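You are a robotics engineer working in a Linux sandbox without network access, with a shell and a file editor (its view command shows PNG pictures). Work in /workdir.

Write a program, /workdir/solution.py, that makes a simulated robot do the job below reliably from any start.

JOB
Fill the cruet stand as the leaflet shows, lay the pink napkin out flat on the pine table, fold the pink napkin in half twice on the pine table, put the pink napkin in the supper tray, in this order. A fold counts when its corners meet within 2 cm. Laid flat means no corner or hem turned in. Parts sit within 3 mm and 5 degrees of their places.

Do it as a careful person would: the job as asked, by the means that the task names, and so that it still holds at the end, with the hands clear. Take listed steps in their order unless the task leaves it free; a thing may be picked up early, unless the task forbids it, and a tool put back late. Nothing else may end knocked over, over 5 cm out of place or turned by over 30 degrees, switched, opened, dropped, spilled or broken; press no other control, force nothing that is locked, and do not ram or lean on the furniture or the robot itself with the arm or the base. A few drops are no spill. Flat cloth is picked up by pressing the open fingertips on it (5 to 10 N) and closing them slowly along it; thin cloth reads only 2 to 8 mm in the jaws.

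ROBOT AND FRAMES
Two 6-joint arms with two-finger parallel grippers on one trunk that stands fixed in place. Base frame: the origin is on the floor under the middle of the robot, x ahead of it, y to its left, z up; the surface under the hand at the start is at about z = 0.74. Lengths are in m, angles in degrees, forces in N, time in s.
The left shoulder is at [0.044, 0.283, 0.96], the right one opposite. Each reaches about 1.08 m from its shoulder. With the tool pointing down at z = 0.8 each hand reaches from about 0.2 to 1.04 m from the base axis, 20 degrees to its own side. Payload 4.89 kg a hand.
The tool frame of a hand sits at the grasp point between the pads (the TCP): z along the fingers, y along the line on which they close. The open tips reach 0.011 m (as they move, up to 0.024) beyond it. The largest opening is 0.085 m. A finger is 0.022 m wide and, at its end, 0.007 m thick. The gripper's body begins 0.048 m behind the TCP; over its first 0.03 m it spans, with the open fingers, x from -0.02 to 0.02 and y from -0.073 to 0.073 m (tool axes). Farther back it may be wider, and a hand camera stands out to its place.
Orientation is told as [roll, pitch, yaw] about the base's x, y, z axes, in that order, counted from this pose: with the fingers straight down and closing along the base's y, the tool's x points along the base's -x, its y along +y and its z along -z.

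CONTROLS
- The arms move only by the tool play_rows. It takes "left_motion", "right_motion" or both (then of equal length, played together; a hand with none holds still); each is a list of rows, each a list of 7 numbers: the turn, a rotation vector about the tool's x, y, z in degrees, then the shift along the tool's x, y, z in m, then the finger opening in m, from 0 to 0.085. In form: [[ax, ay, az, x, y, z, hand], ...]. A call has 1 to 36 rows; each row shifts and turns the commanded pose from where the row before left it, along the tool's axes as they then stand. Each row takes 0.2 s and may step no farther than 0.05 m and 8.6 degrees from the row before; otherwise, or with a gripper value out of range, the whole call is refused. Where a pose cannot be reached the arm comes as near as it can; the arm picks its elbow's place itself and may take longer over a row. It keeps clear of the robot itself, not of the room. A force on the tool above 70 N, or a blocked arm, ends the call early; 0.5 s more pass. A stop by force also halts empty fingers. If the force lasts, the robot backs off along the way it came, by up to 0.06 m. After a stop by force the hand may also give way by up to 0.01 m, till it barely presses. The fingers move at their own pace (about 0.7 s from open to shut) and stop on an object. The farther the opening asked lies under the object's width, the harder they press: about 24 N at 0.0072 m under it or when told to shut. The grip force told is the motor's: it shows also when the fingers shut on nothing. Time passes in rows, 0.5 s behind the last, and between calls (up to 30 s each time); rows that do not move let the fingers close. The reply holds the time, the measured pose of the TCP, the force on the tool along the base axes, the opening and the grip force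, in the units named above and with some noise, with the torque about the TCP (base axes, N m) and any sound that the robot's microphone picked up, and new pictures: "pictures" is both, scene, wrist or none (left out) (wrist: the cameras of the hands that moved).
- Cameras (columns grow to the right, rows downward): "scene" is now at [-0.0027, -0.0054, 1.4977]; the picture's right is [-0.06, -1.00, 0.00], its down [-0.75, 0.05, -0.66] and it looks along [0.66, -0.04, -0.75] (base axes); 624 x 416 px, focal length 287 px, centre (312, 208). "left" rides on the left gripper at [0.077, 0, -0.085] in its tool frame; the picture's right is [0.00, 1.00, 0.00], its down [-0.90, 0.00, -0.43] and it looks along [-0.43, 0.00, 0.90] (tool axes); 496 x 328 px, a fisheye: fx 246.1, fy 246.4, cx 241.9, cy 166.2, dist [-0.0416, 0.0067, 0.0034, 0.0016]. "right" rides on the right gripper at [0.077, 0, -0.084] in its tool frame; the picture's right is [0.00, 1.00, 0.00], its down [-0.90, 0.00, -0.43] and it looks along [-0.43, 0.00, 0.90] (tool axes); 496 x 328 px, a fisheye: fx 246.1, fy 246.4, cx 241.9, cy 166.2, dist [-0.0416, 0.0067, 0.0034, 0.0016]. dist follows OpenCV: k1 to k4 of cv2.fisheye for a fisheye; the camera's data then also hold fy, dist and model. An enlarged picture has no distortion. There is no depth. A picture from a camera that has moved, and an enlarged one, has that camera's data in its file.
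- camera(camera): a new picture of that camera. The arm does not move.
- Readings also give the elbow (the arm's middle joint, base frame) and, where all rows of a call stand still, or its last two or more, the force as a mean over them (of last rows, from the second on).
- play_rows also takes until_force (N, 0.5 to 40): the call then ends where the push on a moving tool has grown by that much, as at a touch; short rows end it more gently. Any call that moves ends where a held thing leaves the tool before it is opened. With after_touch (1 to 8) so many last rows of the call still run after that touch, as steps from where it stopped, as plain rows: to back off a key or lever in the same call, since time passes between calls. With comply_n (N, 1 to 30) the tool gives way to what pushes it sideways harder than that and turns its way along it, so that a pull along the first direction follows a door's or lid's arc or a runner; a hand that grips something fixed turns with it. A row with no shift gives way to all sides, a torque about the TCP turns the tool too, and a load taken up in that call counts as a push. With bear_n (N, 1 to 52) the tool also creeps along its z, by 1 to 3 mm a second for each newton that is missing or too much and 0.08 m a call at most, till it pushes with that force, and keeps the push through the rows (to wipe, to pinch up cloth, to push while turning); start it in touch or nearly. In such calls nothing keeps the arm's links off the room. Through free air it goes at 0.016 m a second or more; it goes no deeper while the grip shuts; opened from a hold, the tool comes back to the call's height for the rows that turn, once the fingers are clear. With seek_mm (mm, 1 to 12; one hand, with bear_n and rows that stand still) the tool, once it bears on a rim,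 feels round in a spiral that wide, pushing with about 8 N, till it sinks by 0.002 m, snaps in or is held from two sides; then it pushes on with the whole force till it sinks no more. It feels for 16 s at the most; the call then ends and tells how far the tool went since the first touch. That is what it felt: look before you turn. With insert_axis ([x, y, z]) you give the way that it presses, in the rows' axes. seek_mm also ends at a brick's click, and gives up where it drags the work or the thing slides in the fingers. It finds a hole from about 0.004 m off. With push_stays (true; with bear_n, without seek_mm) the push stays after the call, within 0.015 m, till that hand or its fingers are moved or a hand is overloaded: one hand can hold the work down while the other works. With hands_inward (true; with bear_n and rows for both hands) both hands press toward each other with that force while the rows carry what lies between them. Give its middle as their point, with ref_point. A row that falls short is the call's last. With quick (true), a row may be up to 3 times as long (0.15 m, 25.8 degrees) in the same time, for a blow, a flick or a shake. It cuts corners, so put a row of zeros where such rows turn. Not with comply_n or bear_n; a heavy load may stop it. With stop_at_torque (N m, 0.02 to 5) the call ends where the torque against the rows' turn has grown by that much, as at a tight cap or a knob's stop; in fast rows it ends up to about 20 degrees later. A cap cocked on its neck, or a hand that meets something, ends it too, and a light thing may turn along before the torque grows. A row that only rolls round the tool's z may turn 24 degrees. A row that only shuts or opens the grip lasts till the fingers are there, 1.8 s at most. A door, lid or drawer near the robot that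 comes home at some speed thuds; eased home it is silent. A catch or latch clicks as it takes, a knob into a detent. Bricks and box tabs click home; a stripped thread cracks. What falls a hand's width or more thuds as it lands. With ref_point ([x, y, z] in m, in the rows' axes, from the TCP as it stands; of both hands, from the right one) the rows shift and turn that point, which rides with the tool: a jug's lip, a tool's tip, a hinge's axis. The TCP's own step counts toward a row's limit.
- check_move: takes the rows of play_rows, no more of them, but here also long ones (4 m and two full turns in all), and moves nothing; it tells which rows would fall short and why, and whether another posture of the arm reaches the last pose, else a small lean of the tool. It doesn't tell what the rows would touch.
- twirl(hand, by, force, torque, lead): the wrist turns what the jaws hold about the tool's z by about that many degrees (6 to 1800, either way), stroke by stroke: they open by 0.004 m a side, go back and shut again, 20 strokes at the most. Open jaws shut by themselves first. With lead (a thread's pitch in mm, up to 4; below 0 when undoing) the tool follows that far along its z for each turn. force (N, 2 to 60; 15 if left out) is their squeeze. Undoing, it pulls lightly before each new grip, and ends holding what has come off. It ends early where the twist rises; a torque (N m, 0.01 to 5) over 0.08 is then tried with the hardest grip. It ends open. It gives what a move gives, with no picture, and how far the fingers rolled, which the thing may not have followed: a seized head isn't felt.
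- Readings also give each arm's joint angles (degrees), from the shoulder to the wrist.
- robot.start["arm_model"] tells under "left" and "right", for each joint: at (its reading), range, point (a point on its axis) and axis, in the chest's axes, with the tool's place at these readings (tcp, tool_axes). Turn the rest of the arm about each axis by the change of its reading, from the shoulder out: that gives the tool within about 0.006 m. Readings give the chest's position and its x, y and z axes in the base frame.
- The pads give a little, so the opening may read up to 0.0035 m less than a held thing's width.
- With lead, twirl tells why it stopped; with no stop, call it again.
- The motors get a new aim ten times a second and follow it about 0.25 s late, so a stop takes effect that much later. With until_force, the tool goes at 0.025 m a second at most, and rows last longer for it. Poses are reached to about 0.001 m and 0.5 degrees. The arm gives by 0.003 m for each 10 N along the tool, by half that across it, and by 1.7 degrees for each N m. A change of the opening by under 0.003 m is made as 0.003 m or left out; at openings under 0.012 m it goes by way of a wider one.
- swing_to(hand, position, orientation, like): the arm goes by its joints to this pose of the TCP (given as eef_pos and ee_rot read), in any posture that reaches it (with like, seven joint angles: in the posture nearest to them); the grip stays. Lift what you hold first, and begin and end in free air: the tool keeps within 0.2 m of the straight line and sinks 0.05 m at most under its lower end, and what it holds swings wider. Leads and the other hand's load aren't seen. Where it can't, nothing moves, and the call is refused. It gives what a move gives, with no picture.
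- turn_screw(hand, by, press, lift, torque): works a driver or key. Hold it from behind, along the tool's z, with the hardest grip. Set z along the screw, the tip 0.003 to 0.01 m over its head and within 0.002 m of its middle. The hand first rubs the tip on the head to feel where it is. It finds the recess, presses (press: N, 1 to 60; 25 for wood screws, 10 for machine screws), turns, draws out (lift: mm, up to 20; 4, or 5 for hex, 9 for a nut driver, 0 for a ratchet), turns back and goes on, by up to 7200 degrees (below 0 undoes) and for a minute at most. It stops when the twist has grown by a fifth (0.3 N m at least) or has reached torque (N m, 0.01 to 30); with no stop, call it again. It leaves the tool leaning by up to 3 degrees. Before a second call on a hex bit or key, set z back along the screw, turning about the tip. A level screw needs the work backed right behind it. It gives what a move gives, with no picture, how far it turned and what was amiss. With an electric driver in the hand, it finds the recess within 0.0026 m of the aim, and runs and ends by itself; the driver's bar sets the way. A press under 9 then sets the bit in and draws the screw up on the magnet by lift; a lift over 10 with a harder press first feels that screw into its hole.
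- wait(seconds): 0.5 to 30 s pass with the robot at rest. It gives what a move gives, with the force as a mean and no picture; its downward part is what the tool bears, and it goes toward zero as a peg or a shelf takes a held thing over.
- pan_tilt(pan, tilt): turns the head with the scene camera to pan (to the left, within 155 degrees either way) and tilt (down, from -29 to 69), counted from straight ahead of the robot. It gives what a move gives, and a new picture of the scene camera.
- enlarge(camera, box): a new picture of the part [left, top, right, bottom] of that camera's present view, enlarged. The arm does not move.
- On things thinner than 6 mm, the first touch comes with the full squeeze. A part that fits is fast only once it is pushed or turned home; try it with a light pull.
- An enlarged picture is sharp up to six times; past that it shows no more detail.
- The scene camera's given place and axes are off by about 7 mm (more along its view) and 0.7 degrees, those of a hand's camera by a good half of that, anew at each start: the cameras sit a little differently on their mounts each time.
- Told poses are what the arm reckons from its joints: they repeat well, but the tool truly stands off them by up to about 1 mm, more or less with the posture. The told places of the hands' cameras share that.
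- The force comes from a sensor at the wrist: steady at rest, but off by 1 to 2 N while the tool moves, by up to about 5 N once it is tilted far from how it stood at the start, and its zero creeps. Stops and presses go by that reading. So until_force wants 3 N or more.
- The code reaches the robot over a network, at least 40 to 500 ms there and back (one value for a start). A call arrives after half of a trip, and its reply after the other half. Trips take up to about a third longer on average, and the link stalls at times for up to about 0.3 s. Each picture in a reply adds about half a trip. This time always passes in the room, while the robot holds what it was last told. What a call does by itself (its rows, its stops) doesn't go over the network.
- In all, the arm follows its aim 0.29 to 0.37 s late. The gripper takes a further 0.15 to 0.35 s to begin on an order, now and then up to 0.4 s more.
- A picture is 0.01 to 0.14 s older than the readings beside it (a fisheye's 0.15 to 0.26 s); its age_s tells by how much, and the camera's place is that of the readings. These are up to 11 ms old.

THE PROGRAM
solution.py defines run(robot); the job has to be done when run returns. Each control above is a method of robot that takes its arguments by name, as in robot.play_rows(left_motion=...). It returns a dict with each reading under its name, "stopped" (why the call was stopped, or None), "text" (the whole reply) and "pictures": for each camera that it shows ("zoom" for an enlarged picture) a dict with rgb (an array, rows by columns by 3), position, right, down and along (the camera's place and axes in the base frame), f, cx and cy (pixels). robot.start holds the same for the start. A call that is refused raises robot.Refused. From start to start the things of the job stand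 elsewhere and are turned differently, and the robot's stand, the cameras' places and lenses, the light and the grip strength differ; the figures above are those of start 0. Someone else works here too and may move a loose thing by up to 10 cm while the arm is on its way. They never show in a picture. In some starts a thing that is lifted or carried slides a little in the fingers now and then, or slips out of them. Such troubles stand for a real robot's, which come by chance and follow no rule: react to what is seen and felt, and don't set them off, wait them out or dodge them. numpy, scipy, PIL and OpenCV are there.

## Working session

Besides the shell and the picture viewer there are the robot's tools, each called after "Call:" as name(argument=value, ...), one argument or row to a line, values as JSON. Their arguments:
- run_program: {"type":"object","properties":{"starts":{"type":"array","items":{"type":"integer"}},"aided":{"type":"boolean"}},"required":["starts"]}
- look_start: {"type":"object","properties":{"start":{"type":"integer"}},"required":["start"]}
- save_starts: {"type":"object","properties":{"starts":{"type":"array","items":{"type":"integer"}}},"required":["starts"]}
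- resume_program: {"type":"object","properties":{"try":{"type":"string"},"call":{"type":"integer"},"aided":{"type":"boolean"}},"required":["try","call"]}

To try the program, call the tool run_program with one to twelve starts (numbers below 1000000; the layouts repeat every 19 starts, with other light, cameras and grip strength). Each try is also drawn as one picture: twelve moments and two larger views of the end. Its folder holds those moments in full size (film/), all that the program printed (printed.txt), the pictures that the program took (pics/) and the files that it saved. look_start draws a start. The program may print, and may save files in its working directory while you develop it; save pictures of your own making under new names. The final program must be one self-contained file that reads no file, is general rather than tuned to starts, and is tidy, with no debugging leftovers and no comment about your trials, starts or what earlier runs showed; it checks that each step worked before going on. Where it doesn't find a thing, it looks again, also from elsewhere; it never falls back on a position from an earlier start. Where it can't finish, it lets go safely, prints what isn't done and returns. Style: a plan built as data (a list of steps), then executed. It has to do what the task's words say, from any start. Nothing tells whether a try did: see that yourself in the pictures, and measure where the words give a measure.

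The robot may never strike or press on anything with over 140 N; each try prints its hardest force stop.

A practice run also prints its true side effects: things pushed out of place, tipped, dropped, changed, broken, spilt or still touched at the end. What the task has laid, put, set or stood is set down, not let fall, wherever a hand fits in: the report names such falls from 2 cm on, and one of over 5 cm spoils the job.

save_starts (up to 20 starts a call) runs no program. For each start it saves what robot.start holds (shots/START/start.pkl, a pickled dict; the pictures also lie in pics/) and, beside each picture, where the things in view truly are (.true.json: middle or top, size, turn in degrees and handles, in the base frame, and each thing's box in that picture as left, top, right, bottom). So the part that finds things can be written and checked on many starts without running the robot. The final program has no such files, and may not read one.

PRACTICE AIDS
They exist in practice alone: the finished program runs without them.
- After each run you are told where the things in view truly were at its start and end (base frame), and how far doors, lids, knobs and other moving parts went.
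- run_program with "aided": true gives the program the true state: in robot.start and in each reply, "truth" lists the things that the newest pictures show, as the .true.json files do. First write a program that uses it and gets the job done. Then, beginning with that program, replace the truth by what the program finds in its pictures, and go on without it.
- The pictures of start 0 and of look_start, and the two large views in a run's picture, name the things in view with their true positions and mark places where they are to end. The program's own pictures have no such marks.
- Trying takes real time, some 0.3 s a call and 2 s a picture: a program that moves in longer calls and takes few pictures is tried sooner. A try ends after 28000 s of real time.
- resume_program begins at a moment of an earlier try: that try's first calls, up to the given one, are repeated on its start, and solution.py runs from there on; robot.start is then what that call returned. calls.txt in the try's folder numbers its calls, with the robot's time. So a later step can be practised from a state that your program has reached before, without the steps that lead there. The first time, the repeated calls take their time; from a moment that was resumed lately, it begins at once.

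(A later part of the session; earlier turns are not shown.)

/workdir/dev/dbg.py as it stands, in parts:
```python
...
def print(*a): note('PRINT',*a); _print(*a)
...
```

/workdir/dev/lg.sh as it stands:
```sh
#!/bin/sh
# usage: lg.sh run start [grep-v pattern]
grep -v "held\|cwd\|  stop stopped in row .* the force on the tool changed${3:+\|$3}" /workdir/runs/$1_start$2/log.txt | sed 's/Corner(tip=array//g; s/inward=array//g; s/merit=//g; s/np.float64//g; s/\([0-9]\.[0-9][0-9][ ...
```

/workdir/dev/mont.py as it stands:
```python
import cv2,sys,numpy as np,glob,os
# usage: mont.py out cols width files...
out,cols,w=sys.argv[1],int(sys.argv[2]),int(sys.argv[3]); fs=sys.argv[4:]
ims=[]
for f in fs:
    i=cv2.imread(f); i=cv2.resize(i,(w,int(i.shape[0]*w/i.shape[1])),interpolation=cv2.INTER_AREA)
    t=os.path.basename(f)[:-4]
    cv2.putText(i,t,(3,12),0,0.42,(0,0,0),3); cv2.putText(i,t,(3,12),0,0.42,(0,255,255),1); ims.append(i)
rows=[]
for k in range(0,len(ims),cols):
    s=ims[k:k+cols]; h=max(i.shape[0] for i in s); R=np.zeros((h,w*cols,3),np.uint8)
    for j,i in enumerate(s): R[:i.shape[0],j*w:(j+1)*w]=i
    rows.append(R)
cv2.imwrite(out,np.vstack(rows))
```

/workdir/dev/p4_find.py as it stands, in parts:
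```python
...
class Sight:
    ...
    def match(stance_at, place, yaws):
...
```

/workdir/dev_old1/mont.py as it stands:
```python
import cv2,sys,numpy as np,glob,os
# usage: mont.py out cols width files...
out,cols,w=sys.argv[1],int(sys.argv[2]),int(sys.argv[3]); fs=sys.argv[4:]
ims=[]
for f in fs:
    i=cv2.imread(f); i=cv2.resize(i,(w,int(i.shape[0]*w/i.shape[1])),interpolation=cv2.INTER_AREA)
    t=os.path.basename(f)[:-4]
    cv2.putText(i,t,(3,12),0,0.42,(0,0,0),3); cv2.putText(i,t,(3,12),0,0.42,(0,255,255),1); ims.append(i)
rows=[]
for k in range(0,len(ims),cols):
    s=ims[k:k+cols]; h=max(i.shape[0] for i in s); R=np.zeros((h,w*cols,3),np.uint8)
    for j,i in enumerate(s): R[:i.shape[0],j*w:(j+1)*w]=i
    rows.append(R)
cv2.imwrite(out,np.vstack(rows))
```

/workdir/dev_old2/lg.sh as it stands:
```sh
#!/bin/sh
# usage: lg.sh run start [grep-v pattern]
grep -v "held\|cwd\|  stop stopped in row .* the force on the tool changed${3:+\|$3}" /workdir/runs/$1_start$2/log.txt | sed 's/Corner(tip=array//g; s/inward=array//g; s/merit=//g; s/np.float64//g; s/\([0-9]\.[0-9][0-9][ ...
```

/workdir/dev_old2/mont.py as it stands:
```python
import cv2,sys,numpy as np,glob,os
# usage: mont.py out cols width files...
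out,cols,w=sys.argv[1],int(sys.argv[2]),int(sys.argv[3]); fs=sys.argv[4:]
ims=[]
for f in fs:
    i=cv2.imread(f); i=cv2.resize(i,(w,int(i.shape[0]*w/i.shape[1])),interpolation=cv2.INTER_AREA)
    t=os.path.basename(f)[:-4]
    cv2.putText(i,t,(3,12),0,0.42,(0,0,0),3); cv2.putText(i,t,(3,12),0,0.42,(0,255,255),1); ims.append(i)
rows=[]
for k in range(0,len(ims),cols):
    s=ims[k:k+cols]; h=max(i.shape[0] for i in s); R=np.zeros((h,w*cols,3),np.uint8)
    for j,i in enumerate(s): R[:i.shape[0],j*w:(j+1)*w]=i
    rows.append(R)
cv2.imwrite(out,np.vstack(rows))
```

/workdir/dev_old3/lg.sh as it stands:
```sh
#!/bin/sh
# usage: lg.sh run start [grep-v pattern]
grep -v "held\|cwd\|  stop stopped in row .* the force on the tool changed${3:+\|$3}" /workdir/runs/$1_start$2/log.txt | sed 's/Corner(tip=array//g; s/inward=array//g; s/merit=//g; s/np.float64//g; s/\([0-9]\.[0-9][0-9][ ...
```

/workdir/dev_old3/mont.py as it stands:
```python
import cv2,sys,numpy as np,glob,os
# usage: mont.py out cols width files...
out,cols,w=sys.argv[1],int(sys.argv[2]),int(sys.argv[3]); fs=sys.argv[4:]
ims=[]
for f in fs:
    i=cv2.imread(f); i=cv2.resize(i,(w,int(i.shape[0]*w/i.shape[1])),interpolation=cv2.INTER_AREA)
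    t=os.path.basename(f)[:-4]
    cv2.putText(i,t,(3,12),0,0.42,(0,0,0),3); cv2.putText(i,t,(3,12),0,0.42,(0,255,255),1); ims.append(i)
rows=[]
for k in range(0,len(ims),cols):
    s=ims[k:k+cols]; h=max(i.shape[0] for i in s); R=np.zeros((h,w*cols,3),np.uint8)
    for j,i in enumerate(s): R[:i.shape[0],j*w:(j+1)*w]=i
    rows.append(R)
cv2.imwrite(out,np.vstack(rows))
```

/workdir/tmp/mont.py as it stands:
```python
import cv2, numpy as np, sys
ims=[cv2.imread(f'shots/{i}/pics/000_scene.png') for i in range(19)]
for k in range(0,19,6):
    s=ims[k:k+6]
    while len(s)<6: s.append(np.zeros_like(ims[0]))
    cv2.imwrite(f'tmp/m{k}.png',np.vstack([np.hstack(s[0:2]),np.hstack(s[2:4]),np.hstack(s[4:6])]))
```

View /workdir/tmp/m.png

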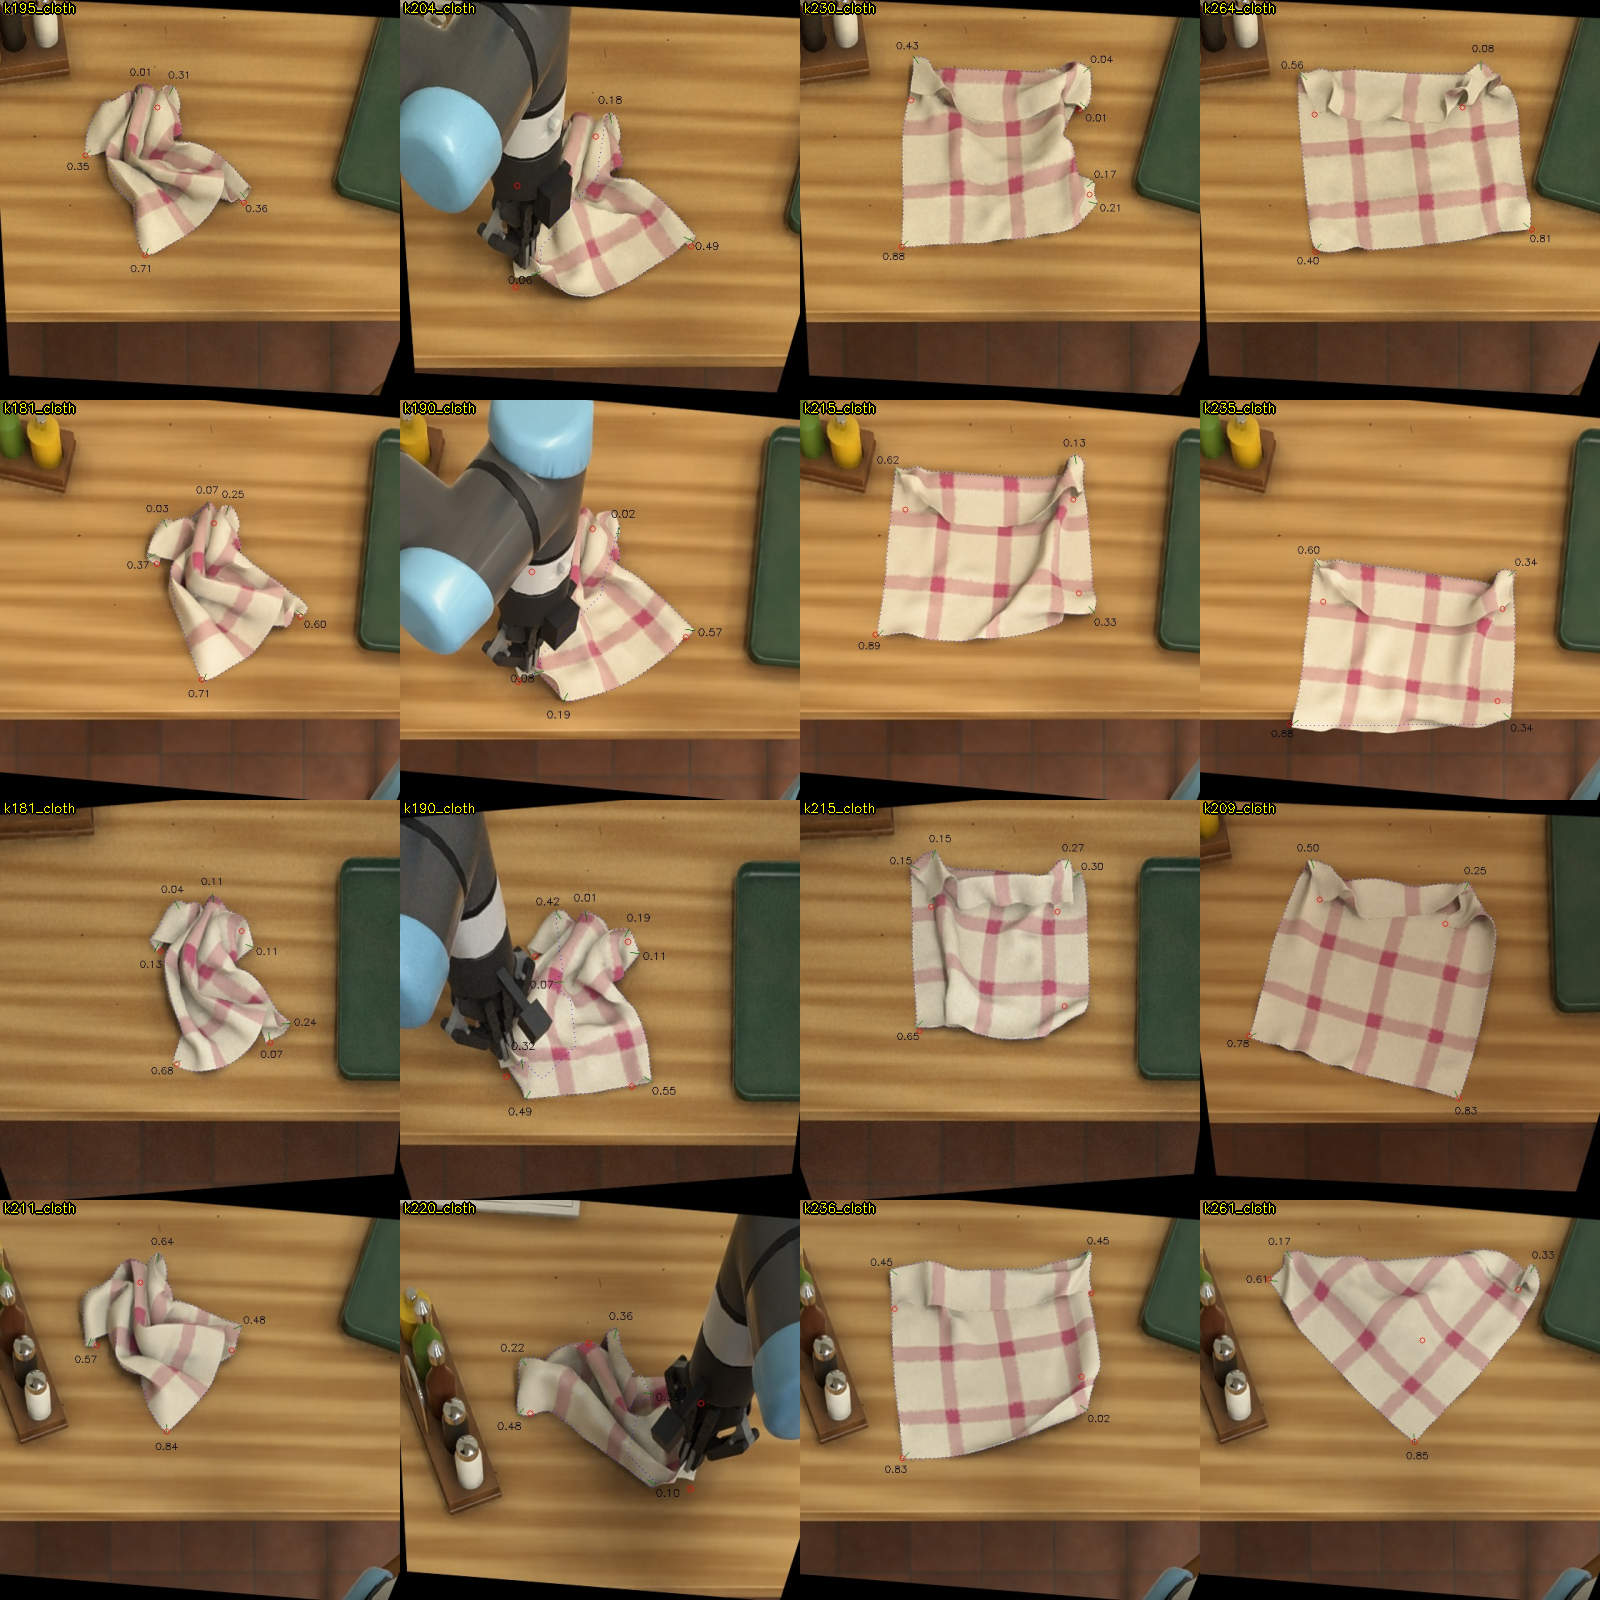

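```bash
cd /workdir && head -c 5000 runs/041_start5/log.txt; echo; grep -n "check_move" -B3 -A8 dev/xl2.py | head -50
```

```text
[0 0s sim0] cwd /workdir/runs/041_start5
[2 3s sim3] {'stopped': None, 'text': 'every row is in reach', 'every row is in reach': '', 'truth': [{'name': 'cruet stand', 'centre': [0.718, 0.204, 0.779], 'size': [0.25, 0.072, 0.078], 'yaw': -103.0, 'tilt': 0, 'foot_top_z': [0.74, 0.818]}, {'name': 'salt pot', 'centre': [0.527, 0.038, 0.773], 'size': [0.032, 0.032, 0.067], 'yaw': -116.0, 'tilt': 0, 'foot_top_z': [0.74, 0.807]}, {'name': 'pepper pot', 'centre': [0.402, 0.215, 0.773], 'size': [0.032, 0.032, 0.067], 'yaw': -14.0, 'tilt': 0, 'foot_top_z': [0.74, 0.807]}, {'name': 'vinegar bottle', 'centre': [0.544, 0.417, 0.789], 'size': [0.036, 0.036, 0.098], 'yaw': 176.0, 'tilt': 0, 'foot_top_z': [0.74, 0.838]}, {'name': 'oil bottle', 'centre': [0.737, 0.413, 0.789], 'size': [0.036, 0.036, 0.098], 'yaw': -83.0, 'tilt': 0, 'foot_top_z': [0.74, 0.838]}, {'name': 'mustard pot', 'centre': [0.599, 0.203, 0.761], 'size': [0.04, 0.04, 0.042], 'yaw': -162.0, 'tilt': 0, 'foot_top_z': [0.74, 0.782]}, {'name': 'mustard lid', 'centre': [0.48, 0.256, 0.753], 'size': [0.042, 0.042, 0.026], 'yaw': 9.0, 'tilt': 0, 'foot_top_z': [0.74, 0.766]}, {'name': 'pink napkin', 'centre': [0.533, -0.117, 0.757], 'corners': [[0.393, -0.103, 0.741], [0.494, -0.248, 0.744], [0.612, -0.141, 0.768], [0.608, -0.036, 0.741]], 'top_z': 0.802, 'own_corners': [[0.555, -0.04, 0.741], [0.612, -0.12, 0.741], [0.481, -0.241, 0.741], [0.393, -0.103, 0.741]], 'lies_open': 0.28}, {'name': 'pine table', 'top': [0.7, -0.07, 0.74], 'size': [1.28, 0.68], 'yaw': -90.0}, {'name': 'supper tray', 'top': [0.573, -0.448, 0.744], 'size': [0.234, 0.294], 'yaw': -95.0}, {'name': 'supper tray', 'centre': [0.573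, -0.448, 0.749], 'size': [0.24, 0.3, 0.018], 'yaw': -95.0, 'tilt': 0, 'foot_top_z': [0.74, 0.758]}], 'pictures': {}}
[5 5s sim3] 0.35 0 0.137 0 every row is in reach ||  every row is in reach ||  every row is in reach ||  every row is in reach || 
[9 7s sim3] 0.35 0 0.06 0 every row is in reach ||  every row is in reach ||  every row is in reach ||  every row is in reach || 
[13 9s sim3] 0.35 0 0.06 6 every row is in reach ||  every row is in reach ||  every row is in reach ||  every row is in reach || 
[17 12s sim3] 0.35 0 0.06 12 every row is in reach ||  every row is in reach ||  every row is in reach ||  every row is in reach || 
[21 14s sim3] 0.35 -0.06 0.137 0 every row is in reach ||  every row is in reach ||  every row is in reach ||  every row is in reach || 
[25 16s sim3] 0.35 -0.06 0.06 0 every row is in reach ||  every row is in reach ||  every row is in reach ||  every row is in reach || 
[29 18s sim3] 0.35 -0.06 0.06 6 every row is in reach ||  every row is in reach ||  every row is in reach ||  every row is in reach || 
[33 20s sim3] 0.35 -0.06 0.06 12 every row is in reach ||  every row is in reach ||  every row is in reach ||  every row is in reach || 
[37 23s sim3] 0.35 -0.12 0.137 0 right hand would fall short: row 1, 2 (row 1: the arm would meet the robot's body; short by 0.022 m and 5.0 degrees; no clear posture reaches the last pose from here; it does with the tool turned by [0.0, -15.0, 0.0] degrees about the base axes) ||  right hand would fall short: row 1, 2 (row 1: the arm would meet the robot's body; short by 0.012 m and 2.0 degrees; no clear posture reaches the last pose from here; it does with the tool turned by [-14.0, 0.0, -6.0] degrees about the base axes) ||  right hand would fall short: row 2 (row 2: the arm would meet the robot's body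; short by 0.088 m and 0.0 degrees; another posture of the arm reaches the last pose) ||  every row is in reach || 
[41 25s sim3] 0.35 -0.12 0.06 0 every row is in reach ||  every row is in reach ||  every row is in reach ||  every row is in reach || 
[45 27s sim3] 0.35 -0.12 0.06 6 every row is in reach ||  every row is in reach ||  every row is in reach ||  every row is in reach || 
[49 30s sim3] 0.35 -0.12 0.06 12 right hand would fall short: row 1, 2 (row 1: the arm would meet the robot's body; short by 0.013 m and 3.0 degrees; no clear posture reaches the last pose from here; it does with the tool turned by [-13.0, 0.0, -7.0] degrees about the base axes) ||  right hand would fall short: row 2 (row 2: the arm would meet the robot's body; short by 0.09 m and 1.0 degrees; another posture of the arm reaches the last pose) ||  every row is in reach ||  every row is in reach || 
[53 32s sim3] 0.35 -0.18 0.137 0 right hand would fall short: row 1, 2 (row 1: the arm would meet the robot's body; short by 0.043 m and 8.0 degrees; another posture of the arm reaches the last pose) ||  right hand would fall short: row 1, 2 (row 1: the arm would meet the robot's body; short by 0.032 m and 5.0 degrees; another posture of the arm reaches the last pose) ||  right hand would fall short: row 1, 2 (row 1: the arm would meet the robot's body; short by 0.021 m and 2.0 degrees; another posture of the arm reaches the last pose) ||  right hand would fall short: row 1, 2 (row 1: the arm would meet the robot's body; short
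108-        b=rig.aim[hand]; mo[hand+'_motion']=rows=[]
109-        for p in ps:
110-            rows.append([float(v) for v in (*Rotation.from_matrix(b.axes.T@p.axes).as_rotvec(degrees=True),*(b.axes.T@(p.position-b.position)),p.opening or 0.04)]); b=p
111:    return rig.robot.check_move(**mo)
112-def gaps(scene,tag):
113-    c=own(scene); D=np.linalg.norm(c[:,None]-c,axis=-1)
114-    note(tag,'gaps 01 02 03 12 13 23',mm(D[np.triu_indices(4,1)]),'top',truth('pink napkin')['top_z'],'open',truth('pink napkin')['lies_open'],mm(c-[0,0,0.74])); return c
115-def ridge_edge(scene,xe,y,opening=0.05,force=14,inset=0.016,over=0.02,lean=25,stretch=0.003,leg=0.131,pics=False):
116-    rig=scene.rig; c=own(scene); far,near,back=fold_frame(c)
117-    pts={hand:(c[far[hand],:2]+c[near[hand],:2])/2 for hand in HANDS}; u=unit(pts['left']-pts['right']); mid=np.mean(list(pts.values()),0)
118-    pts={hand:pts[hand]-SIDE[hand]*u*inset for hand in HANDS}; span=distance(*pts.values())+2*stretch
119-    poses={hand:nip_pose(hand,pts[hand],left_of(u),opening,None,heading(-u*SIDE[hand])) for hand in HANDS}
```

```bash
cd /workdir && python3 - <<'E'
import re
for l in open('runs/041_start5/log.txt').read().split('\n')[2:]:
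    m=re.match(r'\[.*?\] (\S+) (\S+) (\S+) (\S+) (.*)',l)
    if not m: continue
    out=[]
    for t in m.group(5).split('||')[:4]:
        if 'every' in t: out.append('ok')
        else: out.append(','.join(f"{h[0]}{r.replace(', ','')}" for h,r in re.findall(r'(left|right) hand would fall short: row ([\d, ]+?) \(',t))+':'+(re.findall(r'short by ([\d.]+)',t) or [''])[0])
    if out!=['ok']*4: print(m.groups()[:4],out)
E
grep -h "TRUE scooped" runs/04[02]_start{2,5,6,16}/log.txt | sed 's/\[\[.*top/ /' | cut -c1-120 | awk 'NR%3==1' | head -20
```

```text
('0.35', '-0.12', '0.137', '0') ['r12:0.022', 'r12:0.012', 'r2:0.088', 'ok']
('0.35', '-0.12', '0.06', '12') ['r12:0.013', 'r2:0.09', 'ok', 'ok']
('0.35', '-0.18', '0.137', '0') ['r12:0.043', 'r12:0.032', 'r12:0.021', 'r12:0.006']
('0.35', '-0.18', '0.06', '0') ['r12:0.016', 'r12:0.006', 'ok', 'ok']
('0.35', '-0.18', '0.06', '6') ['r12:0.024', 'r12:0.015', 'r12:0.003', 'ok']
('0.35', '-0.18', '0.06', '12') ['r12:0.03', 'r12:0.02', 'r12:0.011', 'r2:0.086']
('0.4', '-0.18', '0.137', '0') ['r12:0.019', 'r12:0.007', 'ok', 'ok']
('0.4', '-0.18', '0.06', '6') ['r2:0.091', 'ok', 'ok', 'ok']
('0.4', '-0.18', '0.06', '12') ['r12:0.008', 'r2:0.083', 'ok', 'ok']
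[65 322s sim129]   TRUE scooped   0.768 tips [[351, 157, 7], [350, -116, 7]]
[226 833s sim434]   TRUE scooped -30   0.768 tips [[351, 101, 6], [352, -145, 6]]
[88 436s sim154]   TRUE scooped   0.772 tips [[401, 133, 7], [403, -132, 8]]
[163 816s sim280]   TRUE scooped   0.783 tips [[403, 138, 8], [402, -138, 6]]
[240 1204s sim409]   TRUE scooped   0.773 tips [[402, 137, 7], [401, -137, 6]]
[321 1560s sim545]   TRUE scooped   0.784 tips [[403, 138, 8], [401, -138, 7]]
[398 1908s sim675]   TRUE scooped   0.771 tips [[402, 138, 7], [401, -138, 6]]
[473 2249s sim802]   TRUE scooped   0.782 tips [[402, 137, 8], [402, -137, 7]]
[290 963s sim456]   TRUE scooped -30   0.769 tips [[401, 128, 7], [402, -126, 7]]
```

```bash
cd /workdir && grep -h "shape? [12] \[\(15\|16\|30\|31\|32\)[0-9], \(15\|16\)" runs/046_start{0,1,7}/log.txt | cut -c1-100; python3 dev/mont.py tmp/m.png 4 400 runs/046_start1/k{230,253,256,279,313,333,360}_*.jpg runs/046_start7/k{266,300,319,338}_cloth.jpg runs/046_start0/k312_cloth.jpg
```

```text
[369 1661s sim730]   shape? 1 [320, 155, 312, 155] [2, 6] 3
[372 1665s sim735]   shape? 1 [320, 155, 312, 155] [2, 6] 3
[420 1977s sim816]   shape? 2 [166, 161, 152, 153] [3, 7] 10
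[423 1984s sim820]   shape? 2 [166, 161, 152, 153] [3, 7] 10
[582 2938s sim1163]   shape? 1 [304, 159, 143, 351] [55, 69] 195
[582 2938s sim1163]   shape? 2 [304, 159, 143, 351] [55, 69] 195
[679 3540s sim1355]   shape? 1 [317, 157, 309, 149] [3, 10] 5
[682 3546s sim1360]   shape? 1 [317, 157, 309, 149] [3, 10] 5
[845 4526s sim1682]   shape? 1 [321, 150, 307, 160] [2, 6] 5
[848 4531s sim1687]   shape? 1 [322, 150, 307, 160] [2, 6] 5
[896 4836s sim1767]   shape? 2 [158, 160, 156, 158] [1, 5] 3
[899 4842s sim1772]   shape? 2 [158, 160, 156, 158] [1, 5] 3
[279 987s sim409]   shape? 1 [319, 156, 313, 158] [3, 10] 11
[282 991s sim412]   shape? 1 [319, 156, 313, 158] [3, 10] 12
[313 1151s sim456]   shape? 2 [159, 160, 158, 157] [2, 9] 4
[316 1154s sim460]   shape? 2 [159, 160, 158, 157] [2, 9] 3
[333 1207s sim489]   shape? 2 [154, 163, 163, 160] [1, 4] 6
[360 1413s sim536]   shape? 2 [162, 165, 161, 160] [2, 10] 7
[266 955s sim407]   shape? 1 [317, 159, 314, 156] [2, 5] 4
[269 958s sim410]   shape? 1 [317, 159, 314, 156] [2, 5] 4
[300 1110s sim453]   shape? 2 [160, 154, 158, 157] [1, 5] 2
[303 1116s sim457]   shape? 2 [160, 154, 158, 157] [1, 5] 2
[319 1182s sim486]   shape? 2 [158, 162, 157, 167] [1, 10] 14
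[338 1340s sim521]   shape? 2 [160, 156, 156, 166] [3, 12] 5
```

View /workdir/tmp/m.png

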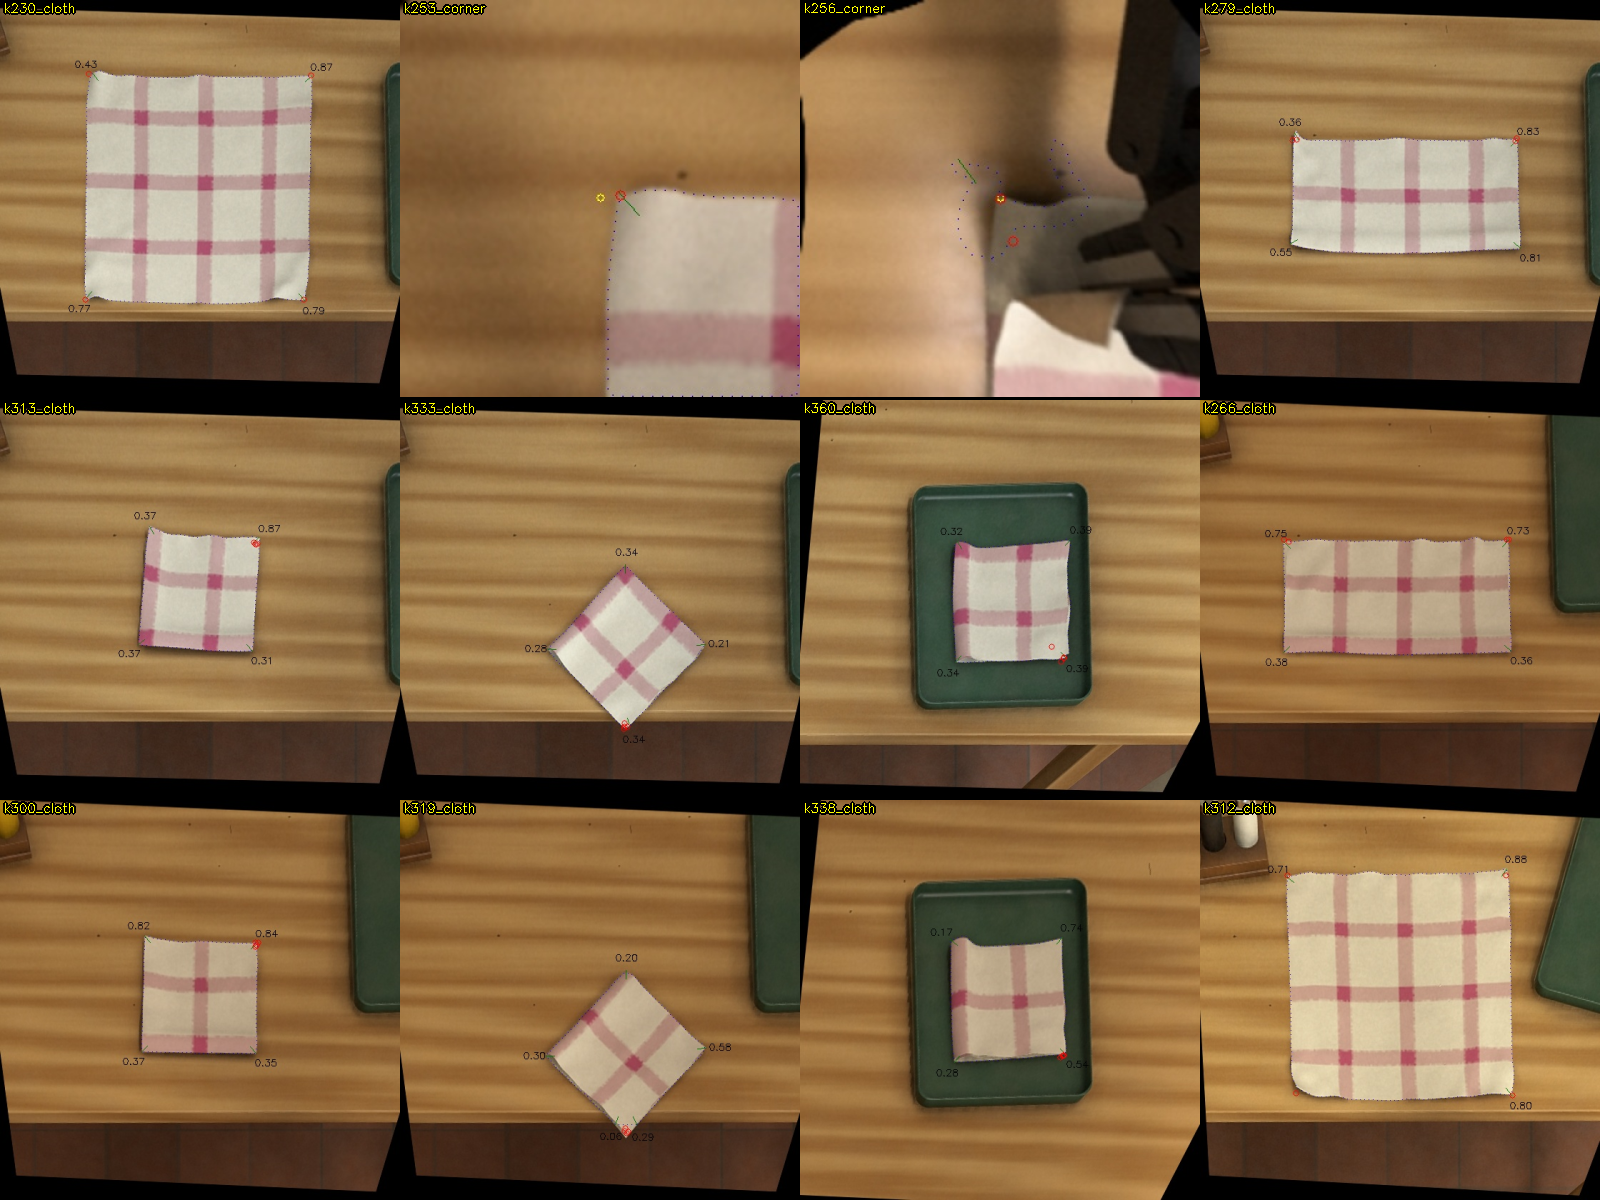

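```bash
cd /workdir && for f in runs/04[026]_start*/log.txt; do echo $f; grep -A2 "lean .* gaps" $f | grep "gaps\|CLOTH" | sed 's/ sim[0-9]*\]/]/; s/, /,/g' | cut -c1-170; done | grep -v "^--" | head -70
```

```text
runs/040_start14/log.txt
runs/040_start18/log.txt
runs/040_start2/log.txt
runs/040_start5/log.txt
runs/040_start6/log.txt
runs/040_start8/log.txt
runs/042_start0/log.txt
[264 938s]   lean 30 gaps [0.     0.0002]
[265 941s]   TRUE landed [[686,11,1],[699,-302,1],[676,-296,35],[665,4,30]] gaps [313,309,36,41,309,300] top 0.775 tips [[652,-21,15],[674,-267,16]]
[270 956s] CLOTH area 0.5429 open 0.5 top 0.755 [[686,11,1],[699,-302,2],[693,-298,11],[674,7,2]] gaps [313,309,13,12,310,306]
[298 1103s]   lean 30 gaps [-0.0075  0.0016]
[299 1107s]   TRUE landed [[684,-246,1],[660,-246,38],[661,-239,38],[682,-233,2]] gaps [44,44,13,7,44,42] top 0.786 tips [[663,-111,16],[648,-230,15]]
[304 1129s] CLOTH area 0.2756 open 0.27 top 0.759 [[684,-246,1],[676,-252,12],[679,-244,2],[682,-234,2]] gaps [15,5,12,13,21,10]
runs/042_start1/log.txt
[347 1226s]   lean 38 gaps [-0.0238  0.0079]
[348 1227s]   TRUE landed [[689,133,37],[698,141,1],[693,-169,1],[686,-160,36]] gaps [38,304,293,310,303,37] top 0.777 tips [[672,110,16],[671,-135,16]]
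[355 1270s]   lean 38 gaps [0.     0.0079]
[356 1271s]   TRUE landed [[665,132,37],[700,142,1],[700,-168,1],[692,-161,36]] gaps [51,304,294,310,305,37] top 0.777 tips [[648,110,16],[677,-137,17]]
[363 1308s]   lean 38 gaps [-0.0281  0.007 ]
[364 1309s]   TRUE landed [[665,132,38],[697,143,1],[707,-169,1],[700,-160,36]] gaps [50,306,294,312,305,37] top 0.778 tips [[648,109,16],[685,-136,16]]
[370 1330s] CLOTH area 0.5495 open 0.5 top 0.762 [[568,140,22],[698,143,1],[707,-168,1],[622,-159,2]] gaps [132,339,304,311,311,85]
runs/042_start12/log.txt
runs/042_start16/log.txt
runs/042_start5/log.txt
[269 1028s]   lean 45 gaps [ 0.    -0.001]
[270 1032s]   TRUE landed [[586,143,1],[589,-171,3],[561,-155,39],[566,136,30]] gaps [314,301,36,48,309,291] top 0.779 tips [[551,112,16],[558,-139,16]]
[275 1050s] CLOTH area 0.5545 open 0.52 top 0.755 [[586,143,1],[589,-171,4],[580,-163,14],[573,139,2]] gaps [314,306,14,16,310,302]
runs/042_start7/log.txt
[269 806s]   lean 38 gaps [0.     0.0016]
[270 807s]   TRUE landed [[739,159,1],[738,-154,1],[723,-148,38],[722,151,28]] gaps [313,310,33,40,307,299] top 0.778 tips [[706,125,16],[704,-120,16]]
[275 819s] CLOTH area 0.5477 open 0.5 top 0.754 [[739,159,1],[738,-154,1],[734,-152,5],[729,154,2]] gaps [313,311,11,6,308,306]
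[303 947s]   lean 38 gaps [0.     0.0014]
[304 948s]   TRUE landed [[736,-84,1],[715,-80,34],[716,-75,34],[731,-74,2]] gaps [39,40,11,5,36,35] top 0.779 tips [[707,54,16],[700,-66,16]]
[309 965s] CLOTH area 0.2813 open 0.26 top 0.764 [[735,-84,1],[727,-83,3],[728,-80,3],[731,-74,2]] gaps [8,8,11,3,10,7]
runs/046_start0/log.txt
[363 1640s]   lean 30 gaps [0.     0.0039]
[364 1643s]   TRUE landed [[661,-15,36],[664,-315,37],[692,-319,7],[673,-11,1]] gaps [300,307,37,41,306,309] top 0.777 tips [[649,-43,16],[662,-292,15]]
[369 1661s] CLOTH area 0.5507 open 0.5 top 0.754 [[681,-13,7],[685,-316,14],[692,-319,6],[677,-10,1]] gaps [303,306,8,11,306,309]
[397 1792s]   lean 30 gaps [0.0076 0.    ]
[398 1795s]   TRUE landed [[683,-235,1],[670,-220,32],[669,-231,32],[686,-234,1]] gaps [37,34,3,11,38,35] top 0.778 tips [[662,-96,17],[660,-216,17]]
[405 1863s]   lean 30 gaps [0.0056 0.    ]
[406 1867s]   TRUE landed [[684,-236,2],[669,-223,32],[669,-234,32],[686,-235,1]] gaps [36,34,2,11,37,35] top 0.778 tips [[670,-98,17],[660,-219,17]]
[413 1937s]   lean 30 gaps [0.0053 0.    ]
[414 1941s]   TRUE landed [[685,-237,1],[671,-224,32],[671,-235,32],[687,-236,1]] gaps [36,34,2,11,37,35] top 0.778 tips [[677,-100,17],[662,-220,17]]
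[420 1977s] CLOTH area 0.2798 open 0.26 top 0.766 [[684,-239,5],[569,-194,12],[553,-222,20],[686,-236,1]] gaps [124,133,5,33,125,135]
[657 3433s]   lean 30 gaps [0.0063 0.    ]
[658 3436s]   TRUE landed [[677,-296,33],[689,-295,1],[693,9,6],[670,5,42]] gaps [34,307,301,304,303,43] top 0.782 tips [[659,-21,17],[662,-266,15]]
[665 3487s]   lean 30 gaps [0.0052 0.    ]
[666 3489s]   TRUE landed [[673,-296,34],[687,-294,1],[700,10,6],[679,7,42]] gaps [36,308,303,304,304,42] top 0.782 tips [[667,-19,17],[661,-265,15]]
[673 3521s]   lean 30 gaps [0.0038 0.    ]
[674 3523s]   TRUE landed [[672,-295,34],[686,-294,1],[706,11,6],[686,7,42]] gaps [36,309,302,306,304,41] top 0.782 tips [[675,-19,17],[660,-264,15]]
[679 3540s] CLOTH area 0.5416 open 0.5 top 0.753 [[683,-299,3],[687,-294,1],[706,11,4],[699,4,11]] gaps [7,311,304,306,298,12]
[707 3711s]   lean 30 gaps [0.0059 0.    ]
[708 3714s]   TRUE landed [[666,-236,42],[660,-240,33],[686,-244,3],[677,-234,16]] gaps [12,45,28,40,25,19] top 0.787 tips [[664,-107,17],[650,-225,15]]
[715 3768s]   lean 30 gaps [0.0071 0.    ]
[716 3771s]   TRUE landed [[669,-237,42],[663,-241,33],[689,-246,4],[682,-236,16]] gaps [12,44,29,39,26,17] top 0.787 tips [[673,-107,18],[654,-226,15]]
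[723 3820s]   lean 30 gaps [0.0076 0.    ]
[724 3823s]   TRUE landed [[675,-238,42],[670,-243,33],[694,-247,3],[688,-237,16]] gaps [11,44,29,39,25,17] top 0.787 tips [[680,-109,18],[660,-227,16]]
[730 3847s] CLOTH area 0.2831 open 0.27 top 0.764 [[559,-238,13],[548,-224,16],[694,-247,3],[690,-239,13]] gaps [18,136,131,148,143,13]
[831 4468s]   lean 30 gaps [0.   0.02]
[832 4471s]   TRUE landed [[674,-19,40],[691,-15,7],[706,-320,1],[677,-313,25]] gaps [37,305,294,305,299,38] top 0.78 tips [[660,-44,16],[658,-292,17]]
[839 4508s]   lean 30 gaps [0.     0.0031]
[840 4511s]   TRUE landed [[680,-16,40],[691,-14,7],[708,-320,1],[697,-310,25]] gaps [35,308,295,307,297,28] top 0.78 tips [[666,-42,16],[677,-289,17]]
[845 4526s] CLOTH area 0.5471 open 0.5 top 0.755 [[693,-12,6],[692,-12,5],[708,-320,1],[701,-312,3]] gaps [1,308,300,308,300,11]
[873 4673s]   lean 30 gaps [0.006 0.   ]
[874 4676s]   TRUE landed [[688,-236,7],[686,-236,5],[670,-227,39],[672,-212,42]] gaps [3,38,45,39,46,15] top 0.783 tips [[656,-97,16],[657,-213,17]]
[881 4728s]   lean 30 gaps [0.0052 0.    ]
[882 4731s]   TRUE landed [[693,-235,6],[689,-236,5],[674,-228,40],[676,-213,42]] gaps [4,40,45,39,45,15] top 0.783 tips [[664,-99,16],[661,-214,17]]
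[889 4798s]   lean 30 gaps [0.0055 0.    ]
[890 4802s]   TRUE landed [[699,-236,6],[693,-237,5],[679,-228,40],[681,-213,42]] gaps [6,40,46,39,46,15] top 0.783 tips [[672,-99,16],[666,-214,17]]
```

```bash
cd /workdir && W=190 dev/lg.sh 046 0 | awk '/^\[447 /{f=1} f' | grep -v "  find\|  stand \|shape? [12]\|corner seen\|  tray 0\|TRUE\|lean\|bites" | cut -c1-175 | head -120
```

```text
[463 2093s]   tray slid Frame(centre=array([ 0.721,-0.391]),yaw=-15.0) Frame(centre=array([ 0.725,-0.387]),yaw=-15.0)
[463 2093s] STEP put the napkin in the tray
[467 2101s] CLOTH area 0.143 open 0.24 top 0.77 [[439,-150,10],[524,-66,12],[505,-39,19],[441,-152,10]] gaps [120,129,3,34,120,130]
[467 2101s]   in tray [-238,183] [-174,-129]
[470 2108s] CLOTH area 0.252 open 0.24 top 0.77 [[439,-150,10],[524,-66,12],[505,-39,19],[441,-152,10]] gaps [120,129,3,34,120,130]
[470 2108s] PRINT Could not put the napkin in the tray: the napkin does not lie folded in four.
[470 2108s] STEP make room for the napkin
[478 2125s]   bed Frame(centre=array([ 0.451 ,-0.160]),yaw=(0.231)) 0.019 [ 0.000 -0.12  ]
[485 2146s] STEP make room for the napkin
[493 2166s]   bed Frame(centre=array([ 0.451 ,-0.160]),yaw=(0.231)) 0.019 [ 0.000 -0.06  ]
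[507 2198s]   tray slid Frame(centre=array([ 0.729,-0.519]),yaw=-15.0) Frame(centre=array([ 0.725,-0.531]),yaw=-15.0)
[507 2198s] STEP lay the napkin out flat
[510 2204s] CLOTH area 0.252 open 0.24 top 0.77 [[439,-150,10],[524,-66,12],[505,-39,19],[441,-152,10]] gaps [120,129,3,34,120,130]
[510 2204s]   shape? 0 [144,130,163,168] [3,8] 9
[510 2204s]   pair ([ 0.446,-0.150]),([0.950,0.311]),0.460) ([ 0.537,-0.227]),([-0.075, 0.997]),0.819) 2.038
[517 2239s]   pinch right 0.042 0.002
[519 2251s] CLOTH area 0.202 open 0.23 top 0.788 [[444,-285,11],[563,-246,11],[557,-214,18],[447,-287,0]] gaps [125,134,12,33,124,133]
[521 2266s] PRINT Could not lay the napkin out flat: the napkin's corner is not where it was.
[521 2266s] STEP lay the napkin out flat
[531 2289s] CLOTH area 0.259 open 0.25 top 0.764 [[444,-285,8],[563,-246,11],[557,-214,18],[446,-286,0]] gaps [125,134,8,33,124,134]
[537 2303s] CLOTH area 0.260 open 0.25 top 0.764 [[444,-285,8],[563,-246,11],[557,-214,18],[446,-286,0]] gaps [125,134,8,33,124,134]
[537 2303s]   shape? 0 [143,147,164,160] [3,7] 8
[544 2399s]   pinch right 0.042 0.002
[551 2519s] CLOTH area 0.337 open 0.3 top 0.816 [[486,-162,1],[742,-142,16],[768,-138,20],[631,-136,1]] gaps [257,284,147,27,112,138]
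[551 2519s]   shape? 0 [149,266,204,242] [13,33] 69
[551 2519s]   pair ([ 0.786,-0.139]),([-0.959,-0.282]),0.846) ([ 0.486,-0.160]),([ 0.923,-0.383]),0.615) 2.818
[558 2605s]   pinch left 0.042 0.002
[560 2636s] CLOTH area 0.267 open 0.26 top 0.811 [[545,-229,1],[741,-147,47],[744,-127,29],[672,-149,1]] gaps [217,225,150,27,83,80]
[567 2772s]   pinch right 0.042 0.001
[569 2842s]   taut 0.271
[576 2922s] CLOTH area 0.377 open 0.33 top 0.772 [[750,-321,1],[742,-22,23],[739,7,9],[642,-115,1]] gaps [300,328,233,32,138,156]
[582 2938s] CLOTH area 0.375 open 0.33 top 0.772 [[750,-321,1],[742,-22,23],[739,7,9],[642,-115,1]] gaps [300,328,233,32,138,156]
[582 2938s]   shape? 0 [304,159,143,351] [55,69] 195
[582 2938s]   pair ([ 0.640,-0.109]),([0.995 ,0.099]),0.506) ([ 0.749,-0.315]),([0.511,0.859]),0.463) 2.083
[599 3085s]   taut 0.250
[606 3147s] CLOTH area 0.954 open 0.86 top 0.757 [[783,-315,6],[516,-309,9],[474,-6,2],[781,-28,14]] gaps [267,437,287,306,386,308]
[606 3147s]   shape? 0 [319,272,260,323] [8,43] 19
[606 3147s]   pair ([0.459,0.002]),([ 0.744,-0.667]),1.0) ([ 0.508,-0.312 ]),([0.591,0.806]),1.0) 4.779
[623 3243s]   taut 0.26
[630 3300s] CLOTH area 1.071 open 0.97 top 0.753 [[470,-321,1],[785,-309,1],[785,-5,5],[475,-21,1]] gaps [315,446,300,304,423,310]
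[630 3300s]   shape? 0 [308,312,307,311] [4,10] 11
[630 3300s] STEP fold the napkin in half
[633 3306s] CLOTH area 1.071 open 0.97 top 0.753 [[470,-321,1],[785,-309,1],[785,-5,5],[475,-21,1]] gaps [315,446,300,304,423,310]
[633 3306s]   shape? 0 [308,312,307,311] [4,10] 11
[679 3540s] CLOTH area 0.541 open 0.5 top 0.753 [[683,-299,3],[687,-294,1],[706,11,4],[699,4,11]] gaps [7,311,304,306,298,12]
[679 3540s] STEP fold the napkin in half again
[682 3546s] CLOTH area 0.541 open 0.5 top 0.753 [[683,-299,3],[687,-294,1],[706,11,4],[699,4,11]] gaps [7,311,304,306,298,12]
[730 3847s] CLOTH area 0.283 open 0.27 top 0.764 [[559,-238,13],[548,-224,16],[694,-247,3],[690,-239,13]] gaps [18,136,131,148,143,13]
[730 3847s] PRINT Could not fold the napkin in half again: the napkin does not lie folded in four.
[730 3847s] STEP make room for the napkin
[738 3860s]   bed Frame(centre=array([ 0.451 ,-0.160]),yaw=(0.231)) 0.019 [0. 0.]
[738 3860s] STEP lay the napkin out flat
[741 3866s] CLOTH area 0.283 open 0.27 top 0.764 [[559,-238,13],[548,-224,16],[694,-247,3],[690,-239,13]] gaps [18,136,131,148,143,13]
[741 3866s]   shape? 0 [172,158,152,158] [5,13] 16
[748 3933s]   pinch left 0.042 0.002
[755 4027s] CLOTH area 0.239 open 0.2 top 0.777 [[643,-75,7],[636,-93,1],[563,-192,5],[603,-231,4]] gaps [20,142,161,123,142,56]
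[755 4027s]   shape? 0 [354,10,147,392] [39,56] 222
[755 4027s]   pair ([ 0.662,-0.069]),([-0.084,-0.996]),0.480) ([ 0.565,-0.192]),([0.961,0.274]),0.311) 1.649
[762 4112s]   pinch left 0.042 0.002
[764 4130s] CLOTH area 0.268 open 0.32 top 0.784 [[613,14,20],[631,-56,1],[562,-180,3],[604,-213,10]] gaps [75,201,227,142,160,54]
[771 4184s]   pinch right 0.042 0.002
[773 4202s]   taut 0.201
[780 4240s] CLOTH area 0.85 open 0.76 top 0.761 [[726,-46,3],[541,-26,1],[535,-329,10],[744,-306,9]] gaps [186,341,261,303,346,210]
[780 4240s]   shape? 0 [308,272,286,243] [5,14] 17
[780 4240s]   pair ([ 0.537,-0.023]),([ 0.690,-0.723]),1.0) ([ 0.524,-0.330]),([0.694,0.719]),1.0) 4.773
[797 4306s]   taut 0.250
[804 4361s] CLOTH area 1.085 open 0.98 top 0.75 [[472,-6,1],[784,-12,7],[785,-319,1],[476,-313,10]] gaps [312,443,307,307,431,309]
[804 4361s]   shape? 0 [310,314,311,313] [2,6] 9
[804 4361s] STEP fold the napkin in half
[807 4366s] CLOTH area 1.086 open 0.98 top 0.75 [[472,-6,1],[784,-12,7],[785,-319,1],[476,-313,10]] gaps [312,443,307,307,431,309]
[807 4366s]   shape? 0 [310,314,311,313] [2,7] 9
[845 4526s] CLOTH area 0.547 open 0.5 top 0.755 [[693,-12,6],[692,-12,5],[708,-320,1],[701,-312,3]] gaps [1,308,300,308,300,11]
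[845 4526s] STEP fold the napkin in half again
[848 4531s] CLOTH area 0.547 open 0.5 top 0.755 [[693,-12,6],[692,-12,5],[708,-320,1],[701,-312,3]] gaps [1,308,300,308,300,11]
[896 4836s] CLOTH area 0.281 open 0.26 top 0.8 [[698,-236,6],[693,-237,5],[544,-208,7],[610,-220,8]] gaps [5,157,89,152,85,67]
[896 4836s] STEP turn the napkin's open corner to the table's edge
[899 4842s] CLOTH area 0.281 open 0.26 top 0.8 [[698,-236,6],[693,-237,5],[544,-208,7],[610,-220,8]] gaps [5,157,89,152,85,67]
[899 4842s]   corner 0.250 -0.077 0.04 0.029
[906 4915s] STEP put the tray back,if it was moved aside
[925 4966s]   tray slid Frame(centre=array([ 0.721,-0.399]),yaw=-15.0) Frame(centre=array([ 0.721,-0.391]),yaw=-15.0)
[925 4966s] STEP put the napkin in the tray
[929 4973s] CLOTH area 0.133 open 0.25 top 0.796 [[428,-141,1],[429,-137,1],[530,-31,8],[487,-82,9]] gaps [4,150,84,147,80,67]
[929 4973s]   in tray [-237,187] [-173,-129]
[932 4978s] CLOTH area 0.267 open 0.25 top 0.796 [[428,-141,1],[429,-137,1],[530,-31,8],[487,-82,9]] gaps [4,150,84,147,80,67]
[932 4978s] PRINT Could not put the napkin in the tray: the napkin does not lie folded in four.
[932 4978s] STEP make room for the napkin
[940 4995s]   bed Frame(centre=array([ 0.451 ,-0.160]),yaw=(0.231)) 0.019 [ 0.000 -0.09  ]
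[947 5012s] STEP make room for the napkin
[955 5028s]   bed Frame(centre=array([ 0.451 ,-0.160]),yaw=(0.231)) 0.019 [ 0.000 -0.06  ]
[968 5058s]   tray slid Frame(centre=array([ 0.725,-0.499]),yaw=-15.0) Frame(centre=array([ 0.721,-0.507]),yaw=-18.0)
[968 5058s] STEP lay the napkin out flat
[971 5064s] CLOTH area 0.267 open 0.25 top 0.796 [[428,-141,1],[429,-137,1],[530,-31,8],[487,-82,9]] gaps [4,150,84,147,80,67]
[971 5064s]   shape? 0 [148,140,161,172] [4,9] 13
[978 5143s]   pinch left 0.042 0.002
[985 5211s] CLOTH area 0.233 open 0.2 top 0.784 [[569,-138,6],[580,-96,8],[583,-142,15],[574,-123,15]] gaps [43,17,18,47,29,21]
[985 5211s]   shape? 0 [174,156,173,128] [11,21] 38
[985 5211s]   pair ([ 0.572,-0.136]),([0.856,0.515]),0.427) ([ 0.646,-0.223 ]),([0.456,0.89 ]),0.396) 1.697
[992 5264s]   pinch left 0.042 0.010
[994 5285s] CLOTH area 0.178 open 0.21 top 0.795 [[539,-78,2],[572,-46,2],[566,-12,26],[569,-48,2]] gaps [46,75,42,42,4,43]
[1001 5365s]   pinch right 0.042 0.002
[1003 5400s]   taut 0.190
[1010 5452s] CLOTH area 0.407 open 0.36 top 0.771 [[544,-276,1],[606,-219,4],[753,-59,1],[580,-193,4]] gaps [84,301,91,217,37,219]
[1010 5452s]   shape? 0 [266,219,197,107] [24,47] 39
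[1010 5452s]   pair ([ 0.586 ,-0.191]),([ 0.953,-0.301]),0.202) ([ 0.544,-0.274]),([0.983,0.180]),0.898) 2.08
[1017 5490s]   pinch right 0.042 0.001
[1026 5532s]   pinch right 0.048 0.002
[1028 5549s] CLOTH area 0.413 open 0.38 top 0.786 [[526,-445,9],[501,-323,6],[649,-119,1],[457,-361,1]] gaps [125,349,109,252,58,309]
[1035 5618s]   pinch left 0.042 0
[1044 5688s]   pinch left 0.048 0.011
[1046 5719s]   taut 0.282
[1053 5775s] CLOTH area 0.507 open 0.44 top 0.769 [[734,-343,2],[566,-184,7],[734,-3,1],[677,-264,8]] gaps [231,340,98,247,137,267]
[1053 5775s]   shape? 0 [121,186,416,230] [26,50] 47
[1053 5775s]   pair ([ 0.568,-0.182]),([ 0.998,-0.054]),0.441) ([ 0.697,-0.332]),([0.798 ,0.602]),0.255) 1.64
[1060 5818s]   pinch left 0.042 0.002
[1062 5832s] CLOTH area 0.168 open 0.4 top 0.784 [[654,-320,1],[610,-109,19],[770,8,1],[635,-217,15]] gaps [216,348,106,199,111,263]
[1069 5918s]   pinch right 0.042 0.002
[1071 5961s]   taut 0.186
[1078 6036s] CLOTH area 0.525 open 0.47 top 0.772 [[696,-268,1],[739,-49,2],[556,-89,6],[734,-171,2]] gaps [223,227,104,187,122,196]
[1078 6036s]   shape? 0 [214,176,274,270] [15,26] 43
[1078 6036s]   pair ([ 0.547,-0.090]),([ 0.936,-0.349]),0.517) ([ 0.613,-0.241]),([0.563,0.825]),0.142) 1.644
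```

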